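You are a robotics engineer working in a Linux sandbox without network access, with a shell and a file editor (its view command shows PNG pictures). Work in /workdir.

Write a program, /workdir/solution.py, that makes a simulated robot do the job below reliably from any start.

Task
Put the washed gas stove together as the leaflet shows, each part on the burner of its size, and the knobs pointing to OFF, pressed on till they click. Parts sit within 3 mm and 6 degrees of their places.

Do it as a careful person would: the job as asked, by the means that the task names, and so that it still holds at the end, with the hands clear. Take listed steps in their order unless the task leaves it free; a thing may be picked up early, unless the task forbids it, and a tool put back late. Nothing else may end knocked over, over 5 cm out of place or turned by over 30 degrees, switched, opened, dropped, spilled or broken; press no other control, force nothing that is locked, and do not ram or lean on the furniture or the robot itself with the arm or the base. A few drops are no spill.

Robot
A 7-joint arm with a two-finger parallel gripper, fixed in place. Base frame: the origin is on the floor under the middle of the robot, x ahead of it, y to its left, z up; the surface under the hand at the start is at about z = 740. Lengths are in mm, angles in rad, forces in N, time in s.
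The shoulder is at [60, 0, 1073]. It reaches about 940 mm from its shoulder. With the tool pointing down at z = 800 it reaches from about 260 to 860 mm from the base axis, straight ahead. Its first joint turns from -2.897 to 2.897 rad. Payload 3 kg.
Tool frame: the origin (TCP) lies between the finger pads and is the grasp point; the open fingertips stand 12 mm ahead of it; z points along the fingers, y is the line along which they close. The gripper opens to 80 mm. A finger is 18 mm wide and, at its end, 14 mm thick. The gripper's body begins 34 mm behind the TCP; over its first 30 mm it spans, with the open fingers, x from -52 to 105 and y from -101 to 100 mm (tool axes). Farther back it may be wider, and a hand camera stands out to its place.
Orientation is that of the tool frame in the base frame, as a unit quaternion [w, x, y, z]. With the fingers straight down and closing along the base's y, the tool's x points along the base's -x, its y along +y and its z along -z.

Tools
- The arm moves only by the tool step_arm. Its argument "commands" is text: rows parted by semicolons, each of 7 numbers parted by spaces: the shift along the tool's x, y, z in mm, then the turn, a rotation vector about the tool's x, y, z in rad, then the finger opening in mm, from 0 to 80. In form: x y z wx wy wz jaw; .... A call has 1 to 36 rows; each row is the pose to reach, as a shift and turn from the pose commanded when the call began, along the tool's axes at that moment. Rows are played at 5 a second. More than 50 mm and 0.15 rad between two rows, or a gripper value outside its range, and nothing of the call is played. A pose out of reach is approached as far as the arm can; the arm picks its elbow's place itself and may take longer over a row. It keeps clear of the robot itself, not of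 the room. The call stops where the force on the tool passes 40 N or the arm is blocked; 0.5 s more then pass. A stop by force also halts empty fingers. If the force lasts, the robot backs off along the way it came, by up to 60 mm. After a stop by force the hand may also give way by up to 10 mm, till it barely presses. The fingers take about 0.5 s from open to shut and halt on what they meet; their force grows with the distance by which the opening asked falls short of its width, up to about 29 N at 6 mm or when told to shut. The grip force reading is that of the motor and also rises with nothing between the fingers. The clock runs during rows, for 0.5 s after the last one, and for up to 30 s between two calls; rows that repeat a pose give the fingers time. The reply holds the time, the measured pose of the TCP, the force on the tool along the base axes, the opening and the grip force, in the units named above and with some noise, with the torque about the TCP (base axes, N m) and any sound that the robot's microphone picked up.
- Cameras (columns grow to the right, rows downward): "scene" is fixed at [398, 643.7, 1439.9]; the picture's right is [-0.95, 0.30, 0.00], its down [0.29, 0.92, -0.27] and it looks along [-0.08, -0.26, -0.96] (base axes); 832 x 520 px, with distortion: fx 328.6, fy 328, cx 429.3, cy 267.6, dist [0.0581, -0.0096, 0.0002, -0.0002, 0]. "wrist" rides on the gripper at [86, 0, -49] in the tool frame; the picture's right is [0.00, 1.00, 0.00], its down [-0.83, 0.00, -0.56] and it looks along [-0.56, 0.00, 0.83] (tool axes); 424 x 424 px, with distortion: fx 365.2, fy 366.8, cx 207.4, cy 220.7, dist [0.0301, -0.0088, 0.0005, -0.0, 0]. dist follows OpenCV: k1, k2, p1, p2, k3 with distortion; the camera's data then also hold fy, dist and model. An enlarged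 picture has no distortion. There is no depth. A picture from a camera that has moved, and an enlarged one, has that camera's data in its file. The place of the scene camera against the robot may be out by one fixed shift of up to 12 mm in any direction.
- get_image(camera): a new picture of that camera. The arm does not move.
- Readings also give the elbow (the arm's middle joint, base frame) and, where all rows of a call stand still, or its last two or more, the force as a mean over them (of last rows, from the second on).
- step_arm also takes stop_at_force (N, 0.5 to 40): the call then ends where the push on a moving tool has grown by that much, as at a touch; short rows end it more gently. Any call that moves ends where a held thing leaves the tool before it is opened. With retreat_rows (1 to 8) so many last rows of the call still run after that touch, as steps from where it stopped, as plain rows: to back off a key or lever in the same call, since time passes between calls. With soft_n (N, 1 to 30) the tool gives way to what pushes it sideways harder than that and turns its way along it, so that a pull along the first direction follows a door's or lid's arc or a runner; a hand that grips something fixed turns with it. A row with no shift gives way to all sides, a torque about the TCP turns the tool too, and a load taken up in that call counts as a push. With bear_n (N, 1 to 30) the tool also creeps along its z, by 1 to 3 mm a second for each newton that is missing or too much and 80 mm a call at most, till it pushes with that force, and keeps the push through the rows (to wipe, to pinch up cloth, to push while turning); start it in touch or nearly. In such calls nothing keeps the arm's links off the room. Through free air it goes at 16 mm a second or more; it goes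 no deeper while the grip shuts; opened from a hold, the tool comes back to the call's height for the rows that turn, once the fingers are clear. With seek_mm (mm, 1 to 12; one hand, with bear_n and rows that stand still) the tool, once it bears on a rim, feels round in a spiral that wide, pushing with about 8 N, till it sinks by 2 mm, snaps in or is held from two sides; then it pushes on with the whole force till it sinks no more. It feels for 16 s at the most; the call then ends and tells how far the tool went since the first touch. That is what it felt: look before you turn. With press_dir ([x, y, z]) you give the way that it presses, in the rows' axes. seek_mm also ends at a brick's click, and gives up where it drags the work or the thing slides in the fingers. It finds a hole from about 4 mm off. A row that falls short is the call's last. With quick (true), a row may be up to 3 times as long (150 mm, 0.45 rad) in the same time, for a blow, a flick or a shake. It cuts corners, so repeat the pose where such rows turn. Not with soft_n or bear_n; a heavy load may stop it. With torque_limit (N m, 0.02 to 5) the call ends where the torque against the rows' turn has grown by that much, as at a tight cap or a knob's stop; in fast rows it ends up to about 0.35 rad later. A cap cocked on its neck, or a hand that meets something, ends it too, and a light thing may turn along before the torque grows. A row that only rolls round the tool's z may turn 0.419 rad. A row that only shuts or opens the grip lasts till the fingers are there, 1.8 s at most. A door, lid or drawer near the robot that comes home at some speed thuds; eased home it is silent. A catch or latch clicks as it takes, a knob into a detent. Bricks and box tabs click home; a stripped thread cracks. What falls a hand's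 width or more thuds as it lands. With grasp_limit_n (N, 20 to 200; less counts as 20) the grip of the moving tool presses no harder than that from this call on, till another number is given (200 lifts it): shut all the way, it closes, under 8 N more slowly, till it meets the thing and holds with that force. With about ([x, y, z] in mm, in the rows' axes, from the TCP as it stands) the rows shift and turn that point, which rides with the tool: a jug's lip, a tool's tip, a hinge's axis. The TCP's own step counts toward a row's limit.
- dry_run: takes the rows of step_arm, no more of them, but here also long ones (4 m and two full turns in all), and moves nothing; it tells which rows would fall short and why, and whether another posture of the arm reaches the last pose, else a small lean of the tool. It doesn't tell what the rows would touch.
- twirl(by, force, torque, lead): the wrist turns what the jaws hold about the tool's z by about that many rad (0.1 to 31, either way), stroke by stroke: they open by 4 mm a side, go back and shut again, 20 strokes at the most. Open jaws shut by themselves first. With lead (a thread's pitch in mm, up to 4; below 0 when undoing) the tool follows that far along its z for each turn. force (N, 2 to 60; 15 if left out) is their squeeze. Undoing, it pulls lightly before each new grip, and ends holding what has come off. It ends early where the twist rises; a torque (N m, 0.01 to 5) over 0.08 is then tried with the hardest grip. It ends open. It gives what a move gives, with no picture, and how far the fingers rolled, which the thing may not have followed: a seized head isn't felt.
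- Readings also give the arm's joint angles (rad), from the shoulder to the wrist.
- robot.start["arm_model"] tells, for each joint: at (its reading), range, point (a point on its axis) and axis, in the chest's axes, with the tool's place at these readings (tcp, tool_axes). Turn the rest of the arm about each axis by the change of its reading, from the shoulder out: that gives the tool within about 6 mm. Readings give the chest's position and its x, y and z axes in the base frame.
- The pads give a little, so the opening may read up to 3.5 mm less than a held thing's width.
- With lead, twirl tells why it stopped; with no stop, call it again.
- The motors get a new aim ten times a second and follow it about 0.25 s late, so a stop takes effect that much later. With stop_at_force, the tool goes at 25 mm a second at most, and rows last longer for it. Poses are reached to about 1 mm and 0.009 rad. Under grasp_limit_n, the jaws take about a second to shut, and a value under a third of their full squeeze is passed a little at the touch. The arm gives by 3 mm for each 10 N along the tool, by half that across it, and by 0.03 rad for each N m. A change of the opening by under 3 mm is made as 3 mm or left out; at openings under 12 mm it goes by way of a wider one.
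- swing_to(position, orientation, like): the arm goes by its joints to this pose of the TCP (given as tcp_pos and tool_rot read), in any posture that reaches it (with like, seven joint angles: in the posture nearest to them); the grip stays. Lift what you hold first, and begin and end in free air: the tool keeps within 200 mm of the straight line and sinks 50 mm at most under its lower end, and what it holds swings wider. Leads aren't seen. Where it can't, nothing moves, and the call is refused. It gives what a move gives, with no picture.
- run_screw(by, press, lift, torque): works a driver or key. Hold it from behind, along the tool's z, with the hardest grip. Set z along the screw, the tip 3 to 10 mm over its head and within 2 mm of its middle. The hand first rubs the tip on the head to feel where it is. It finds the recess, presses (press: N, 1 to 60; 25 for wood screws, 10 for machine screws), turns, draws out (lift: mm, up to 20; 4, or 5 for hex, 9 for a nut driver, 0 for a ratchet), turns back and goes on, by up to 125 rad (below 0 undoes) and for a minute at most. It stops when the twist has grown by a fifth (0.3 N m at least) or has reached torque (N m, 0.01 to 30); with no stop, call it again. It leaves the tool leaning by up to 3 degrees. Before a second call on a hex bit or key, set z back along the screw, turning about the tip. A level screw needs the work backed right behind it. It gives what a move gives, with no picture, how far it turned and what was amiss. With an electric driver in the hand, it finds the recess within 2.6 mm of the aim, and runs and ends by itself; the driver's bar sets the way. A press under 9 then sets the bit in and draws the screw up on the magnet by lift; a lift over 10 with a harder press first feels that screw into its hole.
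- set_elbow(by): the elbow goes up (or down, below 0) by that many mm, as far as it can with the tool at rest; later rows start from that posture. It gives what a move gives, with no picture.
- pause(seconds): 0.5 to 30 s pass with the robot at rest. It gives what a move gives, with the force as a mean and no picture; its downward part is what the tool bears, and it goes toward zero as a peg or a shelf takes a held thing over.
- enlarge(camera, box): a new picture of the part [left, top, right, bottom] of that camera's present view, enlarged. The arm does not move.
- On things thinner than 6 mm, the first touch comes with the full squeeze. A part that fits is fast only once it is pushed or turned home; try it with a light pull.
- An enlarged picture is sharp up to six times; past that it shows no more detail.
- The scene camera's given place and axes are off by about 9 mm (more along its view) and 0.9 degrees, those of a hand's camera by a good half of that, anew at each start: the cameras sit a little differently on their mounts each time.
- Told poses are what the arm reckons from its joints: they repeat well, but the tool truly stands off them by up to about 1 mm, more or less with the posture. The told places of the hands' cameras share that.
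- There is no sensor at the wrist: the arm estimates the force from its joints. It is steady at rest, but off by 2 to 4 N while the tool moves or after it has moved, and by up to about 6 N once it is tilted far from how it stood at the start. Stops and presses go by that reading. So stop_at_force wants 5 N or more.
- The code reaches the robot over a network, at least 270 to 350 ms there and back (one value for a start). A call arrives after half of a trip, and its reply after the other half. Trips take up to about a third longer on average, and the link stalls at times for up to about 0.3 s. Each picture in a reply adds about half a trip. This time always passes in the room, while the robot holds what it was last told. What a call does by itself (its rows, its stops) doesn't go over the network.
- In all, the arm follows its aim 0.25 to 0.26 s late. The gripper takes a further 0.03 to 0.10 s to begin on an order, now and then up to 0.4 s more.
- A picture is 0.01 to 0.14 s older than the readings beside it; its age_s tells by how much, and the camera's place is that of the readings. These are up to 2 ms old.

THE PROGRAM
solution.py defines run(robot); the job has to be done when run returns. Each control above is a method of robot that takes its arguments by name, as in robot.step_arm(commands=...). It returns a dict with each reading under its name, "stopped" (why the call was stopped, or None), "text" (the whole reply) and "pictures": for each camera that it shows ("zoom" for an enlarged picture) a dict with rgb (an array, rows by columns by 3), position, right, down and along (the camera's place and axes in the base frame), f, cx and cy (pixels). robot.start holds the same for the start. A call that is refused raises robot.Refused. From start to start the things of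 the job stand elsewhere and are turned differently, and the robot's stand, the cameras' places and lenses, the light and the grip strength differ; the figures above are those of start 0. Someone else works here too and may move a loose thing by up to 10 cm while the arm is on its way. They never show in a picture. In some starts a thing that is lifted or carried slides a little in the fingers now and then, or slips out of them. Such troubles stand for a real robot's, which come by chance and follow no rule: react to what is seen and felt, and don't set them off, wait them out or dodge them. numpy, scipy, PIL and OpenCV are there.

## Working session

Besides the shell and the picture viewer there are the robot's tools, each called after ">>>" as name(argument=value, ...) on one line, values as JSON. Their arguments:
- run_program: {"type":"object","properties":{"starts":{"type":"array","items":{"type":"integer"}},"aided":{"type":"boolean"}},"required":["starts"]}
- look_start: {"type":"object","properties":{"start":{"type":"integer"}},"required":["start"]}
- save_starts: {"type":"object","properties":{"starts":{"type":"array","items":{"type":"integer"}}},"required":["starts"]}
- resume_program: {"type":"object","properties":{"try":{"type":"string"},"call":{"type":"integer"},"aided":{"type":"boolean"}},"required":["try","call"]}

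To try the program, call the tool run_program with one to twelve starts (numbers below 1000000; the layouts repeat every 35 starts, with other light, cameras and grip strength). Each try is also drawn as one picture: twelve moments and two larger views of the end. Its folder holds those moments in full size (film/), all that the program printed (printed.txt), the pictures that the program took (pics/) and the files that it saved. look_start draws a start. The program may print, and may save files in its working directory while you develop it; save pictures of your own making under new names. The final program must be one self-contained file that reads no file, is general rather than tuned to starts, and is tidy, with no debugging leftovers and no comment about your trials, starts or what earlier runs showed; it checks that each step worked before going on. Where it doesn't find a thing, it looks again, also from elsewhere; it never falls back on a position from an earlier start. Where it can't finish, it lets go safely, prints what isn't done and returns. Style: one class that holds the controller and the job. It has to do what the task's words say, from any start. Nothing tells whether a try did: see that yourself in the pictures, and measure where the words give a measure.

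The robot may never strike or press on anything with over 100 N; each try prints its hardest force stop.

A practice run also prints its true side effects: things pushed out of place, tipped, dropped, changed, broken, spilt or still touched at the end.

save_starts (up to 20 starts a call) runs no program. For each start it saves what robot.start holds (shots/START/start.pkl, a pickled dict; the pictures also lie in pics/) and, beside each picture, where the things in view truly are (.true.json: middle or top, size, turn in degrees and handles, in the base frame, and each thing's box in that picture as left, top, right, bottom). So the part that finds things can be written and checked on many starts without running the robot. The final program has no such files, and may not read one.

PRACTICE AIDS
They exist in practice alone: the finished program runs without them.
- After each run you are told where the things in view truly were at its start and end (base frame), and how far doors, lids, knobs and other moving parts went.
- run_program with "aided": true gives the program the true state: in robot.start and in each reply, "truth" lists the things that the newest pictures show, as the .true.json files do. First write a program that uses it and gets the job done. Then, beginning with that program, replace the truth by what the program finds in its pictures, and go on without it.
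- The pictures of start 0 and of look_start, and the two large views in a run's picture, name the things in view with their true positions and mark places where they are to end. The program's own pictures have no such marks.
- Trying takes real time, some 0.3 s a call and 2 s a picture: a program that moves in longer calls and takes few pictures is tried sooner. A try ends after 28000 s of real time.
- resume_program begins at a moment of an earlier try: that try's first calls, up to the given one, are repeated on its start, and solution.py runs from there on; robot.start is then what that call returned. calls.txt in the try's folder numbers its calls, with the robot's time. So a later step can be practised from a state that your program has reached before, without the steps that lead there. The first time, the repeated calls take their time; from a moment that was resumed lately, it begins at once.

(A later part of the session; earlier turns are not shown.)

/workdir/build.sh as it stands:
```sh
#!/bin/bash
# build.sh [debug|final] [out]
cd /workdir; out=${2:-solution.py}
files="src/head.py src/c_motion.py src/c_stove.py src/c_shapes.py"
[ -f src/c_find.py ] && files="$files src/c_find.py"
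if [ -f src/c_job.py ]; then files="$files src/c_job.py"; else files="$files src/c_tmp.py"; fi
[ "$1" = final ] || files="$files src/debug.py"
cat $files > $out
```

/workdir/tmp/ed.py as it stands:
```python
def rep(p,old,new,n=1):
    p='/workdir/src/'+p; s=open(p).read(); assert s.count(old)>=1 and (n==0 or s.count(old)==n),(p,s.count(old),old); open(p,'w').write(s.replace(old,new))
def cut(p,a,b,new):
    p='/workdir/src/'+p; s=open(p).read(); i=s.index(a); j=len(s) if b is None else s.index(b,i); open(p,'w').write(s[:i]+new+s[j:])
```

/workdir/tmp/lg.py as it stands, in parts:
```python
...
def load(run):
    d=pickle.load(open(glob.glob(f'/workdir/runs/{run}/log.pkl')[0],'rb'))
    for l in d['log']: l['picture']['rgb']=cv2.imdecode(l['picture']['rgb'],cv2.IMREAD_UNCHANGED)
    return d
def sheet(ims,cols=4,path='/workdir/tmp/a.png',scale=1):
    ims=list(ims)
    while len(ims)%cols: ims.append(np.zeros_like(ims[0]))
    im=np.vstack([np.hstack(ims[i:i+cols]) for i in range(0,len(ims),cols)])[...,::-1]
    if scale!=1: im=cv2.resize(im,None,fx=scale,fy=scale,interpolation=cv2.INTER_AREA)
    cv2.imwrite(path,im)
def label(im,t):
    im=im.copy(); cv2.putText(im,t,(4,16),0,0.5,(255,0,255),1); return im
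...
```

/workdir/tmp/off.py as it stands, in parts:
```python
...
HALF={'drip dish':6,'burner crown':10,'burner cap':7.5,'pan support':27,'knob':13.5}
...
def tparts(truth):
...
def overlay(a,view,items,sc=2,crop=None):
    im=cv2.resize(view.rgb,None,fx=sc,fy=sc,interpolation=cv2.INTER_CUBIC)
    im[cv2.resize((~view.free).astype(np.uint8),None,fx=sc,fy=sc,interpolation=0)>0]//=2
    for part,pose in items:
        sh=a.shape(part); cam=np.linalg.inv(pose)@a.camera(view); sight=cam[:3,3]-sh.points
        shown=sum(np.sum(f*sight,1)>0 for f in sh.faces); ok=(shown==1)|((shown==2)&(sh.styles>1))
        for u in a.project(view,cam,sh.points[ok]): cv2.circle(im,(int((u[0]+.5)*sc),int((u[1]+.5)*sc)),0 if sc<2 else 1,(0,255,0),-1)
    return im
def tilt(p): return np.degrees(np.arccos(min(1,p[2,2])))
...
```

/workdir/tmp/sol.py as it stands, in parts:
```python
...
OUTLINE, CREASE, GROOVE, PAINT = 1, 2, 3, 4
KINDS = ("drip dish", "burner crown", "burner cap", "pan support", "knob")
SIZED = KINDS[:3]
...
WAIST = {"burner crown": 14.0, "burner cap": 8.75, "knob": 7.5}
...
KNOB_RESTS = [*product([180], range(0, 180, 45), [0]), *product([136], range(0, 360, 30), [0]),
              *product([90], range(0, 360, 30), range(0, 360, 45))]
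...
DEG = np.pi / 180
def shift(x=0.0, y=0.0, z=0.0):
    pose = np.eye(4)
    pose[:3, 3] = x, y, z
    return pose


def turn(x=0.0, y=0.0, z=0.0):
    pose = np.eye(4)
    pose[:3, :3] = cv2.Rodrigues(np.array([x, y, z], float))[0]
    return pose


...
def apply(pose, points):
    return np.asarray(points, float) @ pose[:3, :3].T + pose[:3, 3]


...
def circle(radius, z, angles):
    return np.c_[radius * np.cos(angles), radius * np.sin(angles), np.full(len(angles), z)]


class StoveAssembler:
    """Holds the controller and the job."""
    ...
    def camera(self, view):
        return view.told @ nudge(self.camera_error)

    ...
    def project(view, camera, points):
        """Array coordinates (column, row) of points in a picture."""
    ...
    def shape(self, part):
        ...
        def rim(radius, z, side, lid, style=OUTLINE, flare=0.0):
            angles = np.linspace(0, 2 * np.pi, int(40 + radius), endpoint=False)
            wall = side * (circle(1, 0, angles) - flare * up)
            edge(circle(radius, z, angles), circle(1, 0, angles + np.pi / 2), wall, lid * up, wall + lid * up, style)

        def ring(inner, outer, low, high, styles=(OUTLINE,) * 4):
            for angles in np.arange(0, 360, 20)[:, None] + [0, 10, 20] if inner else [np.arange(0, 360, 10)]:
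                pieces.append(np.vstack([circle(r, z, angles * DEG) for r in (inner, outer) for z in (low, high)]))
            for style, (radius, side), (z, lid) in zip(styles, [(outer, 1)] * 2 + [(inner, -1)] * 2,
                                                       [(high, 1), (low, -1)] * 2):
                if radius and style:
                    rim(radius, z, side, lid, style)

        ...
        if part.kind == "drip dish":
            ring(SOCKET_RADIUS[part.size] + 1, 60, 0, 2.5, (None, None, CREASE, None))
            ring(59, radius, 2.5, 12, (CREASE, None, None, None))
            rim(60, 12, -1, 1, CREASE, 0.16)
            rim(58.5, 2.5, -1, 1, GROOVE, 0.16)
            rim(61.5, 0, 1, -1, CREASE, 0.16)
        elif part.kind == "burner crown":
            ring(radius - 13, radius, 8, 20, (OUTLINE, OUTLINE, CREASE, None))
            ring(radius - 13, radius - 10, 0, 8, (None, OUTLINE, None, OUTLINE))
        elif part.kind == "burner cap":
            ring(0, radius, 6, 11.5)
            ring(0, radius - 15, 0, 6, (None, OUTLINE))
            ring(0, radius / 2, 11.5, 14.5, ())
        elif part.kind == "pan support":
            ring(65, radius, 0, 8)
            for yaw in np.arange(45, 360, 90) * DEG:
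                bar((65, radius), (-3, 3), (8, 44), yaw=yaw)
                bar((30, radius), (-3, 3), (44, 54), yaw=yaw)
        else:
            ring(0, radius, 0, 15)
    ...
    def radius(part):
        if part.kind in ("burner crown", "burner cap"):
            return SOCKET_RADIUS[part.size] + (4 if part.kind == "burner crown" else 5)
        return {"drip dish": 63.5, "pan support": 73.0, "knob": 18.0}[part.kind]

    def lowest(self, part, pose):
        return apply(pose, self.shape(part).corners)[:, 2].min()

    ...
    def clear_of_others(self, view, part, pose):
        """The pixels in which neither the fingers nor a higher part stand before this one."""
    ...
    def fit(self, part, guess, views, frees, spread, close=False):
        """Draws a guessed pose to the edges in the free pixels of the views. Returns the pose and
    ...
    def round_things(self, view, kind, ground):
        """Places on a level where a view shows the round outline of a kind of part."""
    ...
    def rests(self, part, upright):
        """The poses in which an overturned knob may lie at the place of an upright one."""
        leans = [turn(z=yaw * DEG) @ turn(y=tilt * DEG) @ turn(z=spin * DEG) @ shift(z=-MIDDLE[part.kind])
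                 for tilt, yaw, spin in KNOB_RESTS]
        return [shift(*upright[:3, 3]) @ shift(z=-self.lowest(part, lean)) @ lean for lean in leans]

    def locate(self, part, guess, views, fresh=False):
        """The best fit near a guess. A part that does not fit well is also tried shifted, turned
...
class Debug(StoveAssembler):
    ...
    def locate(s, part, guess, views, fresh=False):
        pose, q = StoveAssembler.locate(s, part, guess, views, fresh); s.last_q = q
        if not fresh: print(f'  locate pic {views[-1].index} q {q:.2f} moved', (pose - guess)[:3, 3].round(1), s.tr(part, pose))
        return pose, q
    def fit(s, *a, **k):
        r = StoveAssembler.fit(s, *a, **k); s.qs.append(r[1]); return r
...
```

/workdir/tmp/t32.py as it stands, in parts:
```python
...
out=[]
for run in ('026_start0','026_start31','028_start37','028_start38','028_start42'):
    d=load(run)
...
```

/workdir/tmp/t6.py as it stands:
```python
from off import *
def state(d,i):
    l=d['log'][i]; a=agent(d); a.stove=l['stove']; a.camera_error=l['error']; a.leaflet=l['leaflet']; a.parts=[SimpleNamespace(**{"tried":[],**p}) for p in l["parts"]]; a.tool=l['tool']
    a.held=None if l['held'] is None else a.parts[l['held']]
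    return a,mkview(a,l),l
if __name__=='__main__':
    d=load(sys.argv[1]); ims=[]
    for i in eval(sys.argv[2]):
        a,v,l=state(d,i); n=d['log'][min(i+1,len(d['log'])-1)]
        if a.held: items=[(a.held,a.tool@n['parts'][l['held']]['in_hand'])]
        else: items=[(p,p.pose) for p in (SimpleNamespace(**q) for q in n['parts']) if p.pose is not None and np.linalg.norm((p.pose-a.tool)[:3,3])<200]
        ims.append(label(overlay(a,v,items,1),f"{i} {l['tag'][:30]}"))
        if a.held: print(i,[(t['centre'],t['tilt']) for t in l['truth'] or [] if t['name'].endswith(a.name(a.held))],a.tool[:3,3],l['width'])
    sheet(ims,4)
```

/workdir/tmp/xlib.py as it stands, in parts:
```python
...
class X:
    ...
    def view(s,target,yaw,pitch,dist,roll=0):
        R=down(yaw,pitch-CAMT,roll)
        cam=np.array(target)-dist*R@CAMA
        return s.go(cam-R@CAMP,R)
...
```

View /workdir/tmp/a.png

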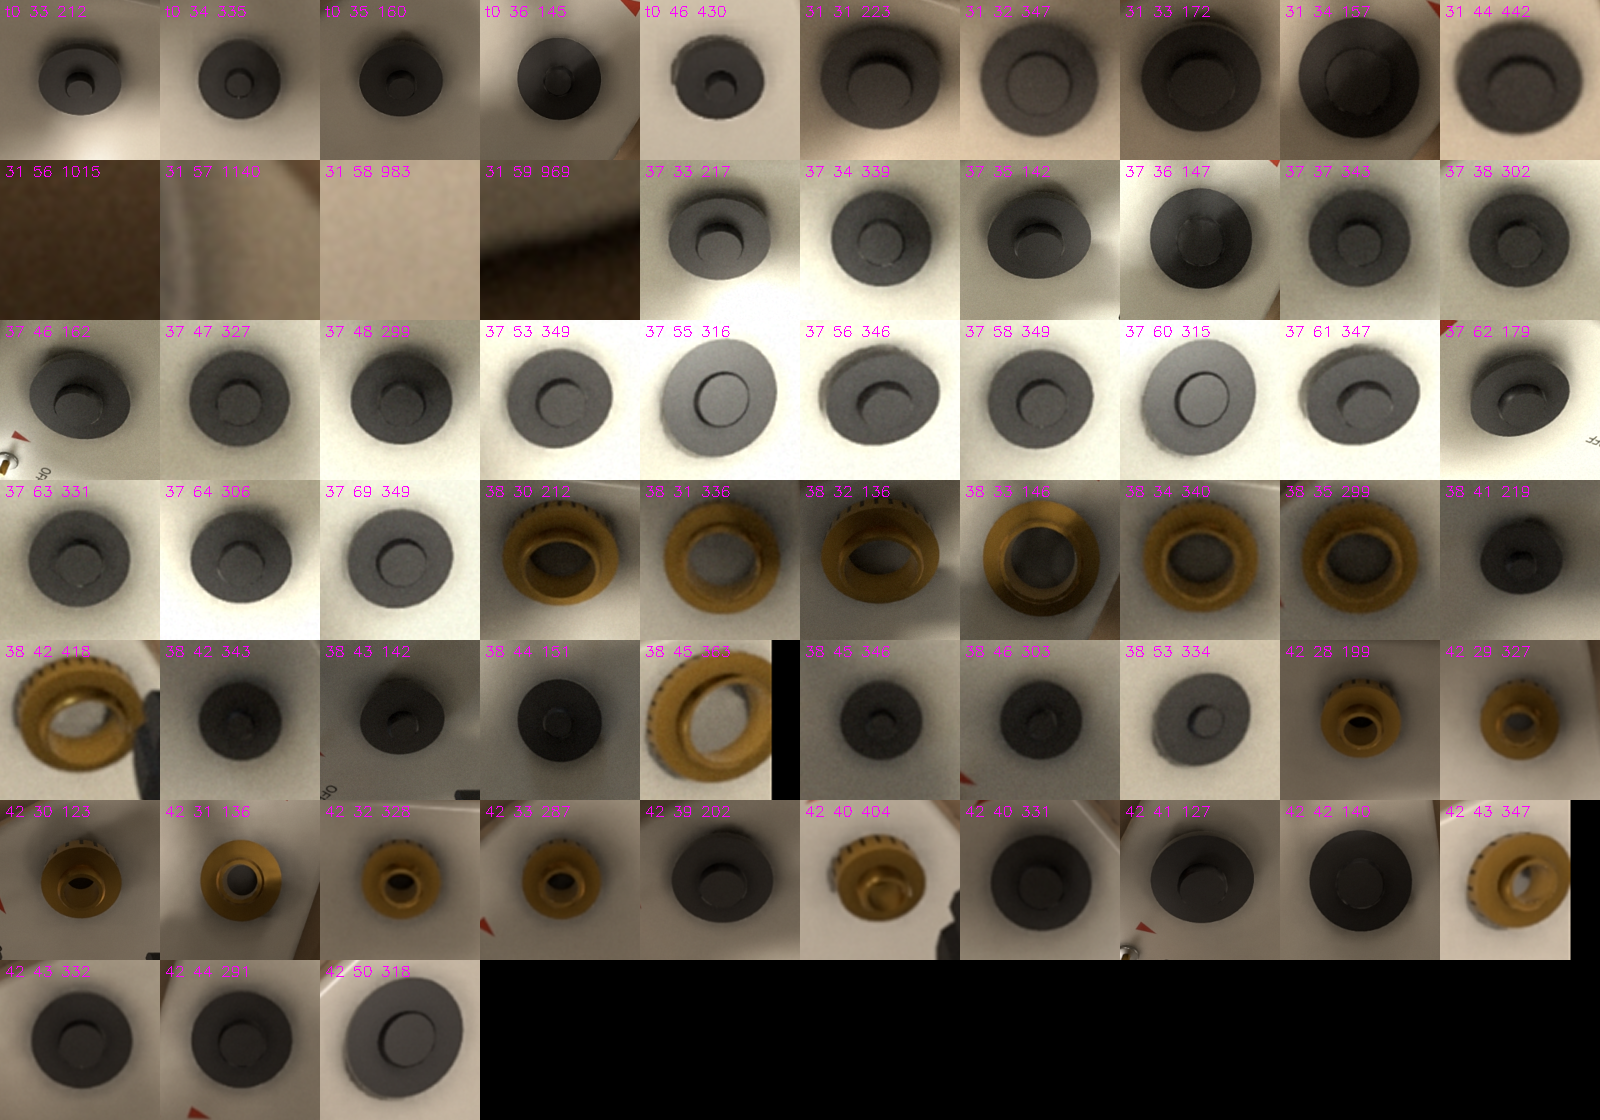

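```bash
cd /workdir/tmp && export OMP_NUM_THREADS=1 && cat > t33.py <<'E'
from t6 import *
import glob,os,pickle
# data set of cap/crown sightings: (run,i,kind,size,flipped,fitted upright pose,view, q, tag)
D=[]
runs=['026_start0','026_start31','028_start37','028_start38','028_start42']+[os.path.basename(r) for r in sorted(glob.glob('/workdir/runs/02[0-2]_*'))]
for run in runs:
    try: d=load(run)
    except Exception as e: print(run,e); continue
    for i,l in enumerate(d['log']):
        if l['held'] is not None or l['stove'] is None or i<18: continue
        if not (l['tag'].startswith(('look<approach','look<look_at<look_for','look<look_at<show','look<install')) or run[:3] in ('026','028')): continue
        a=None
        for t in l['truth'] or []:
            if ('cap' in t['name'] or 'crown' in t['name']) and (t['tilt']>170 or t['tilt']<8):
                if a is None: a,v,_=state(d,i)
                u=a.project(v,a.camera(v),np.array(t['centre'])); dist=np.linalg.norm(a.camera(v)[:3,3]-t['centre'])
                if np.abs(u-212).max()<170 and dist<400:
                    p=tparts([t])[0]
                    if p.kind=='burner crown' and any('cap' in o['name'] and np.linalg.norm(np.subtract(o['centre'],t['centre']))<25 for o in l['truth']): continue
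                    a.parts=[q for q in a.parts if (q.kind,q.size)!=(p.kind,p.size)]
                    pose,q=a.locate(p,p.pose,[v],True)
                    D.append(SimpleNamespace(run=run,i=i,kind=p.kind,size=p.size,flipped=t['tilt']>90,pose=pose,q=q,view=v,err=a.camera_error,tag=l['tag'],dist=dist,t=t,free=a.clear_of_others(v,p,pose),u=u))
    print(run,len(D),flush=True)
for x in D: x.view.smooth=None
pickle.dump(D,open('capdata.pkl','wb'))
E
time python t33.py | tail -3
```

```text
022_start67 127
022_start68 127
022_start69 127
real	0m42.109s
user	0m24.526s
sys	0m1.188s
```

```bash
cd /workdir/tmp && export OMP_NUM_THREADS=1 && python - <<'E'
from t6 import *
import collections
d=load('022_start67'); print(collections.Counter(l['tag'] for l in d['log']).most_common(20)); print([l['truth'] is None for l in d['log']][:5])
import glob
for r in sorted(glob.glob('/workdir/runs/0*/log.pkl')):
    import os
    d=pickle.load(open(r,'rb')); print(r.split('/')[-2], d['log'][-1]['truth'] is not None, len(d['log']),end='; ')
E
```

```text
[('approach<take<install<install<install_all', 16), ('still_there<still_there<take<install<install<install_all', 15), ('check_load<check_load<take<install<install<install_all', 15), ('check_load<check_load<carry<put<install<install<install_all', 15), ('install<install<install_all', 15), ('look_at<calibrate<calibrate', 11), ('look_at<survey<survey', 9), ('look_at<find_stove', 5), ('look_at<inspect', 3), ('approach<take<set_aside<set_aside<install<install<install_all', 2), ('still_there<still_there<take<set_aside<set_aside<install<install<install_all', 2), ('check_load<check_load<take<set_aside<set_aside<install<install<install_all', 2), ('check_load<check_load<carry<put<set_aside<set_aside<install<install<install_all', 2), ('look_at<look_for<look_for<approach<take<install<install<install_all',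 1)]
[False, False, False, False, False]Traceback (most recent call last):
  File "<stdin>", line 7, in <module>
TypeError: list indices must be integers or slices, not str
```

```bash
cd /workdir/tmp && export OMP_NUM_THREADS=1 && sed -i "s/('look<approach','look<look_at<look_for','look<look_at<show','look<install')/('approach','look_at<look_for','look_at<show','install')/" t33.py && time python t33.py | tail -32 | tr '\n' ' '
```

```text
026_start0 19 026_start31 38 028_start37 73 028_start38 96 028_start42 127 020_start10 146 020_start11 165 020_start12 184 020_start13 204 020_start14 223 020_start18 241 020_start4 262 020_start9 287 021_start15 306 021_start17 327 021_start20 348 021_start21 371 021_start22 391 021_start23 414 021_start24 444 021_start25 464 021_start26 486 022_start46 508 022_start51 527 022_start62 545 022_start63 563 022_start64 582 022_start65 603 022_start66 625 022_start67 642 022_start68 668 022_start69 690 
real	1m23.379s
user	0m49.573s
sys	0m3.654s
```

```bash
cd /workdir/tmp && export OMP_NUM_THREADS=1 && cat > t34.py <<'E'
from t6 import *
D=pickle.load(open('capdata.pkl','rb'))
def crop(x,txt=''):
    r=int(365*45/x.dist); u=x.u; M=np.array([[80/r,0,80-u[0]*80/r],[0,80/r,80-u[1]*80/r]])
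    return label(cv2.warpAffine(x.view.rgb,M,(160,160),flags=cv2.INTER_CUBIC),f'{x.run[-2:]} {x.i} {txt}')
if __name__=='__main__':
    U=[x for x in D if not x.flipped and x.tag.startswith('approach')]
    print(len(U)); sheet([crop(x,'%.2f'%x.q) for x in U[::4][:50]],10)
    print([(x.kind[-3:],round(x.q,2),round(x.dist),round(x.pose[2,3]-x.t['centre'][2]+HALF[x.kind],1),round(tilt(x.pose))) for x in D if x.flipped])
E
python t34.py
```

```text
271
[('cap', np.float64(0.9), 212, np.float64(-0.9), 0), ('cap', np.float64(0.92), 335, np.float64(-0.7), 0), ('cap', np.float64(0.76), 160, np.float64(-6.7), 0), ('cap', np.float64(0.97), 145, np.float64(-1.7), 0), ('cap', np.float64(0.81), 223, np.float64(-1.1), 0), ('cap', np.float64(0.89), 347, np.float64(-0.9), 0), ('cap', np.float64(0.88), 172, np.float64(-2.9), 1), ('cap', np.float64(0.99), 157, np.float64(-2.2), 0), ('cap', np.float64(0.83), 217, np.float64(-1.0), 0), ('cap', np.float64(0.86), 339, np.float64(-1.0), 0), ('cap', np.float64(0.83), 142, np.float64(-1.5), 0), ('cap', np.float64(0.99), 147, np.float64(-1.8), 0), ('cap', np.float64(0.93), 343, np.float64(-0.7), 0), ('cap', np.float64(0.88), 302, np.float64(-1.2), 0), ('cap', np.float64(0.78), 162, np.float64(-1.3), 0), ('cap', np.float64(0.93), 327, np.float64(-1.0), 0), ('cap', np.float64(0.84), 299, np.float64(-0.9), 0), ('cap', np.float64(0.94), 349, np.float64(-0.9), 0), ('cap', np.float64(0.91), 316, np.float64(-0.5), 0), ('cap', np.float64(0.72), 346, np.float64(-0.3), 0), ('cap', np.float64(0.94), 349, np.float64(-0.9), 0), ('cap', np.float64(0.86), 315, np.float64(-0.5), 0), ('cap', np.float64(0.77), 347, np.float64(-7.1), 0), ('cap', np.float64(0.81), 179, np.float64(-1.4), 0), ('cap', np.float64(0.93), 331, np.float64(-0.9), 0), ('cap', np.float64(0.85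), 306, np.float64(-1.0), 0), ('cap', np.float64(0.94), 349, np.float64(-0.9), 0), ('own', np.float64(0.7), 212, np.float64(-8.2), 0), ('own', np.float64(0.71), 336, np.float64(-8.1), 0), ('own', np.float64(0.59), 136, np.float64(-0.7), 0), ('own', np.float64(0.74), 146, np.float64(-7.9), 0), ('own', np.float64(0.73), 340, np.float64(-8.2), 0), ('own', np.float64(0.7), 299, np.float64(-0.7), 0), ('cap', np.float64(0.8), 219, np.float64(-1.0), 0), ('cap', np.float64(0.81), 343, np.float64(-0.8), 0), ('cap', np.float64(0.75), 142, np.float64(-1.4), 0), ('cap', np.float64(0.93), 151, np.float64(-1.8), 0), ('cap', np.float64(0.9), 346, np.float64(-0.7), 0), ('cap', np.float64(0.87), 303, np.float64(-0.9), 0), ('cap', np.float64(0.81), 334, np.float64(-0.2), 0), ('own', np.float64(0.68), 199, np.float64(-0.6), 0), ('own', np.float64(0.72), 327, np.float64(-8.0), 0), ('own', np.float64(0.74), 123, np.float64(-7.4), 10), ('own', np.float64(0.77), 136, np.float64(-7.0), 0), ('own', np.float64(0.82), 328, np.float64(-2.4), 19), ('own', np.float64(0.76), 287, np.float64(-7.9), 0), ('cap', np.float64(0.82), 202, np.float64(-0.9), 0), ('cap', np.float64(0.9), 331, np.float64(-1.0), 0), ('cap', np.float64(0.79), 127, np.float64(-1.4), 0), ('cap', np.float64(1.0), 140, np.float64(-0.6), 0), ('cap', np.float64(0.93), 332, np.float64(-1.0), 0), ('cap', np.float64(0.94), 291, np.float64(-1.2), 0), ('cap', np.float64(0.85), 318, np.float64(-0.5), 0)]
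```

View /workdir/tmp/a.png

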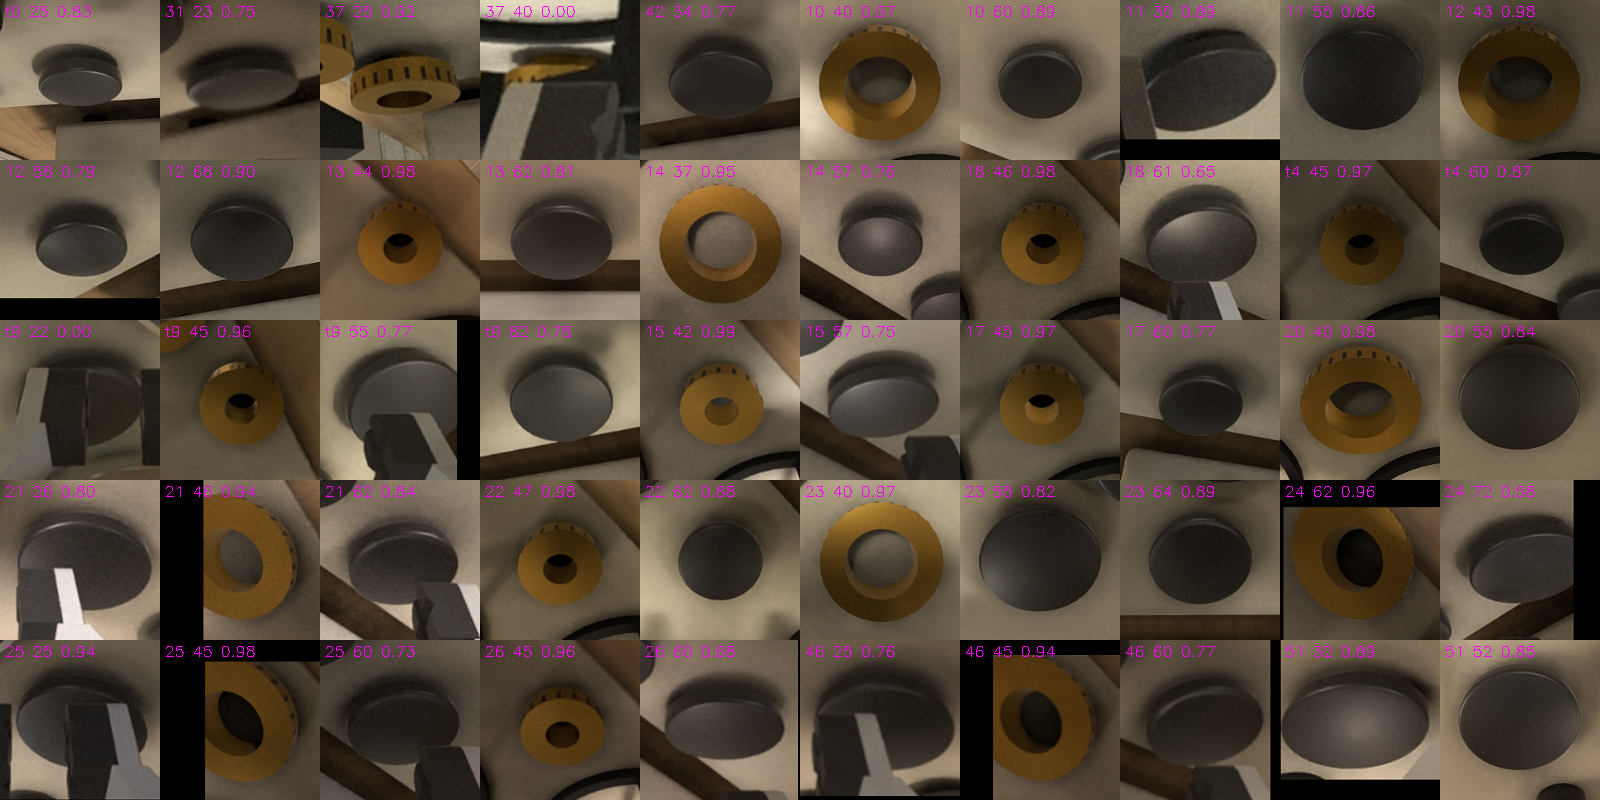

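```bash
cd /workdir/tmp && export OMP_NUM_THREADS=1 && python - <<'E'
from ed import *
rep('c_shapes.py','''            ring(radius - 13, radius - 10, 0, 8, (None, OUTLINE, None, OUTLINE))
''','''            ring(radius - 13, radius - 10, 0, 8, (None, OUTLINE, None, OUTLINE))
            for inset, z, side in ((10, 8, 1), (10, 0, 1), (13, 0, -1)):
                rim(radius - inset, z, side, -1, GROOVE)
''')
E
../build.sh debug tmp/sol.py; cat > t35.py <<'E'
from t34 import *
a=StoveAssembler(Rb)
def flip(p): return shift(z=WAIST[p.kind])@turn(x=np.pi)@shift(z=-WAIST[p.kind])
def stub(a,x,pose,v):
    cam=np.linalg.inv(pose)@a.camera(v); ang=np.arctan2(cam[1,3],cam[0,3])+np.linspace(-1,1,41); r=a.radius(x)-15
    lg=np.log(v.smooth.mean(2)); out=[]
    for dr in (-1,0,1):
        P=np.array([circle(r+dr-3.5,0,ang),circle(r+dr,3,ang),circle(r+dr+3.5,6,ang)])
        u=a.project(v,cam,P).astype(np.float32); s=cv2.remap(lg,u,None,1); fr=cv2.remap(x.free.astype(np.uint8),u,None,0).all(0)
        if fr.sum()<15: return np.nan,0
        m=np.median((s[[0,2]]-s[1])[:,fr],1); out.append(m.min())
    return max(out),np.degrees(np.arctan2(np.hypot(*cam[:2,3]),abs(cam[2,3])))
R=[]
for x in D:
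    if x.q<.5: continue
    a.camera_error=x.err; v=x.view; v.smooth=cv2.GaussianBlur(v.rgb.astype(np.float32)+12,(0,0),0.7)
    if x.kind=='burner cap':
        g=x.pose@flip(x)
        s,ang=stub(a,x,g,v); R.append((x,s,ang))
    else:
        g=shift(*x.pose[:2,3],x.t['centre'][2]+10)@turn(x=np.pi)
        f=max((a.fit(x,h,[v],[x.free],(15,15,4,.04,.04,.3)) for h in (g,x.pose@flip(x))),key=lambda f:f[1])
        R.append((x,f[1]-x.q,f[1]))
    v.smooth=None
for kind in ('burner cap','burner crown'):
    print(kind,'flipped',[(round(float(s),2),round(float(g),2),round(x.dist)) for x,s,g in R if x.kind==kind and x.flipped])
    U=sorted([(round(float(s),3),round(float(g),2),round(x.dist),x.run[-2:],x.i,x.tag[:4]) for x,s,g in R if x.kind==kind and not x.flipped and np.isfinite(s)],reverse=True)
    print('upright',len(U),U[:10])
E
python t35.py
```

```text
burner cap flipped [(0.98, 39.12, 212), (0.4, 21.56, 335), (0.46, 34.12, 160), (0.17, 12.94, 145), (0.71, 35.68, 223), (0.34, 19.56, 347), (0.42, 30.45, 172), (0.14, 9.55, 157), (0.86, 39.17, 217), (0.29, 21.77, 339), (0.74, 42.07, 142), (0.08, 12.59, 147), (0.55, 23.56, 343), (0.47, 23.77, 302), (nan, 0.0, 162), (0.44, 22.23, 327), (0.23, 30.34, 299), (0.68, 26.81, 349), (0.74, 15.97, 316), (0.75, 42.14, 346), (0.62, 26.99, 349), (0.76, 15.81, 315), (0.67, 41.89, 347), (nan, 0.0, 179), (0.45, 24.07, 331), (0.34, 32.57, 306), (0.67, 26.86, 349), (0.61, 38.14, 219), (0.16, 22.11, 343), (0.67, 38.97, 142), (0.07, 14.65, 151), (0.53, 23.09, 346), (0.3, 21.95, 303), (0.61, 24.43, 334), (0.62, 34.47, 202), (0.18, 20.48, 331), (0.25, 35.09, 127), (0.07, 11.27, 140), (0.52, 20.52, 332), (0.32, 20.01, 291), (0.72, 20.34, 318)]
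upright 398 [(0.2, 70.97, 229, '31', 24, 'stil'), (0.129, 72.91, 260, '31', 23, 'appr'), (0.04, 45.88, 147, '11', 60, 'appr'), (0.029, 67.56, 301, '21', 71, 'inst'), (0.028, 68.71, 293, '66', 75, 'inst'), (0.025, 67.7, 301, '24', 86, 'inst'), (0.025, 63.72, 235, '63', 52, 'appr'), (0.024, 43.57, 266, '65', 39, 'inst'), (0.023, 68.74, 288, 't4', 69, 'inst'), (0.023, 45.11, 151, 't4', 60, 'appr')]
burner crown flipped [(0.15, 0.84, 212), (0.1, 0.81, 336), (0.28, 0.87, 136), (0.19, 0.93, 146), (0.15, 0.89, 340), (0.17, 0.87, 299), (0.18, 0.86, 199), (0.12, 0.84, 327), (0.07, 0.81, 123), (0.21, 0.98, 136), (0.07, 0.89, 328), (0.11, 0.87, 287)]
upright 213 [(-0.106, 0.77, 349, '37', 23, 'look'), (-0.107, 0.82, 161, '14', 46, 'inst'), (-0.116, 0.85, 155, '65', 49, 'inst'), (-0.13, 0.82, 147, '11', 45, 'appr'), (-0.132, 0.75, 355, '31', 21, 'look'), (-0.136, 0.84, 152, '26', 49, 'inst'), (-0.141, 0.84, 149, '12', 48, 'appr'), (-0.143, 0.82, 152, '26', 45, 'appr'), (-0.145, 0.84, 149, '12', 52, 'inst'), (-0.147, 0.84, 145, '67', 47, 'appr')]
```

```bash
cd /workdir/tmp && export OMP_NUM_THREADS=1 && cat > t36.py <<'E'
from t6 import *
ims=[]
sol.KNOB_RESTS[:]=[*product([180], range(0, 180, 45), [0]), *product([136], range(0, 360, 30), [0]), *product([90], range(0, 360, 30), range(0, 360, 45))]
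for run,idx in (('028_start37',(45,47,53,58,63,66)),('028_start38',(53,)),('028_start42',(50,)),('026_start0',(57,58,59,60)),('026_start31',(56,57,58,59))):
    d=load(run)
    for i in idx:
        a,v,l=state(d,i); p=SimpleNamespace(kind='knob',size=None)
        T=[t for t in l['truth'] if t['name'].endswith('knob') and t['tilt']>60]
        if not T: continue
        t=T[0]; a.strayed=set(); out=[]
        for q in a.round_things(v,'knob',a.stove[2,3]):
            if np.linalg.norm(q.pose[:2,3]-t['centre'][:2])>25: continue
            sp=(15,15,4,.25,.25,.3); t0=time.time()
            R=sorted((a.fit(p,r,[v],[v.free],sp) for r in a.rests(p,q.pose)),key=lambda f:-f[1])
            b=R[0]
            for _ in range(2):
                b=max((a.fit(p,b[0]@turn(z=s*DEG),[v],[v.free],sp) for s in range(0,360,15)),key=lambda f:f[1])
            print(run,i,'q %.2f -> %.2f'%(R[0][1],b[1]),round(tilt(b[0])),t['tilt'],(apply(b[0],[0,0,13.5])-t['centre']).round(1),'bar',b[0][2,1].round(2),'low',round(a.lowest(p,b[0])-a.stove[2,3],1),round(time.time()-t0,1))
            u=a.project(v,a.camera(v),np.array(t['centre'])); dist=np.linalg.norm(a.camera(v)[:3,3]-t['centre']); r=365*32/dist
            for items in ([],[(p,b[0])]):
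                im=overlay(a,v,items,3); k=100/(3*r); M=np.array([[k,0,100-3*u[0]*k],[0,k,100-3*u[1]*k]])
                ims.append(label(cv2.warpAffine((255*(im/255.)**.6).astype(np.uint8),M,(200,200),flags=cv2.INTER_CUBIC),str(i)))
sheet(ims,8)
E
python t36.py
```

```text
028_start37 45 q 0.73 -> 0.94 86 88 [-0.2 -0.2  0.2] bar -0.87 low -0.9 1.6
028_start37 47 q 0.76 -> 0.94 87 88 [ 0.  -0.2  0.5] bar -0.84 low -0.4 1.6
028_start37 53 q 0.81 -> 0.97 87 88 [ 0.  -0.3  0.2] bar -0.86 low -0.8 2.0
028_start37 58 q 0.82 -> 0.97 87 88 [0.1 0.1 0.2] bar -0.85 low -0.8 1.0
028_start37 63 q 0.82 -> 0.97 87 88 [ 0.2 -0.3 -0. ] bar 0.85 low -1.0 1.9
028_start38 53 q 0.71 -> 0.95 86 88 [-0.5 -0.   0.4] bar 0.86 low -0.9 2.0
028_start42 50 q 0.53 -> 0.87 81 83 [-0.3  0.7  2.8] bar 0.89 low -0.6 1.9
026_start0 57 q 0.90 -> 0.98 89 89 [ 1.   0.4 -1.6] bar -0.63 low -2.0 1.9
026_start0 58 q 0.88 -> 0.96 88 89 [-0.1 -0.3  0. ] bar -0.67 low -0.6 1.7
026_start0 59 q 0.62 -> 0.92 90 89 [ 0.5 -0.4 -1.1] bar 0.64 low -1.4 0.9
026_start0 60 q 0.68 -> 0.77 101 89 [ 0.3  1.3 -2.8] bar -0.47 low -2.9 0.9
026_start31 56 q 0.92 -> 0.97 89 90 [ 2.2 -0.8 -2.2] bar 0.67 low -2.4 1.8
026_start31 57 q 0.93 -> 0.94 87 90 [ 0.4  0.  -0.1] bar 0.71 low -0.8 1.8
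026_start31 58 q 0.51 -> 0.63 136 90 [-1.3  2.  -4.9] bar 0.36 low -6.0 1.7
026_start31 59 q 0.65 -> 0.67 89 90 [ 0.2  0.2 -0.5] bar 0.5 low -0.8 1.9
```

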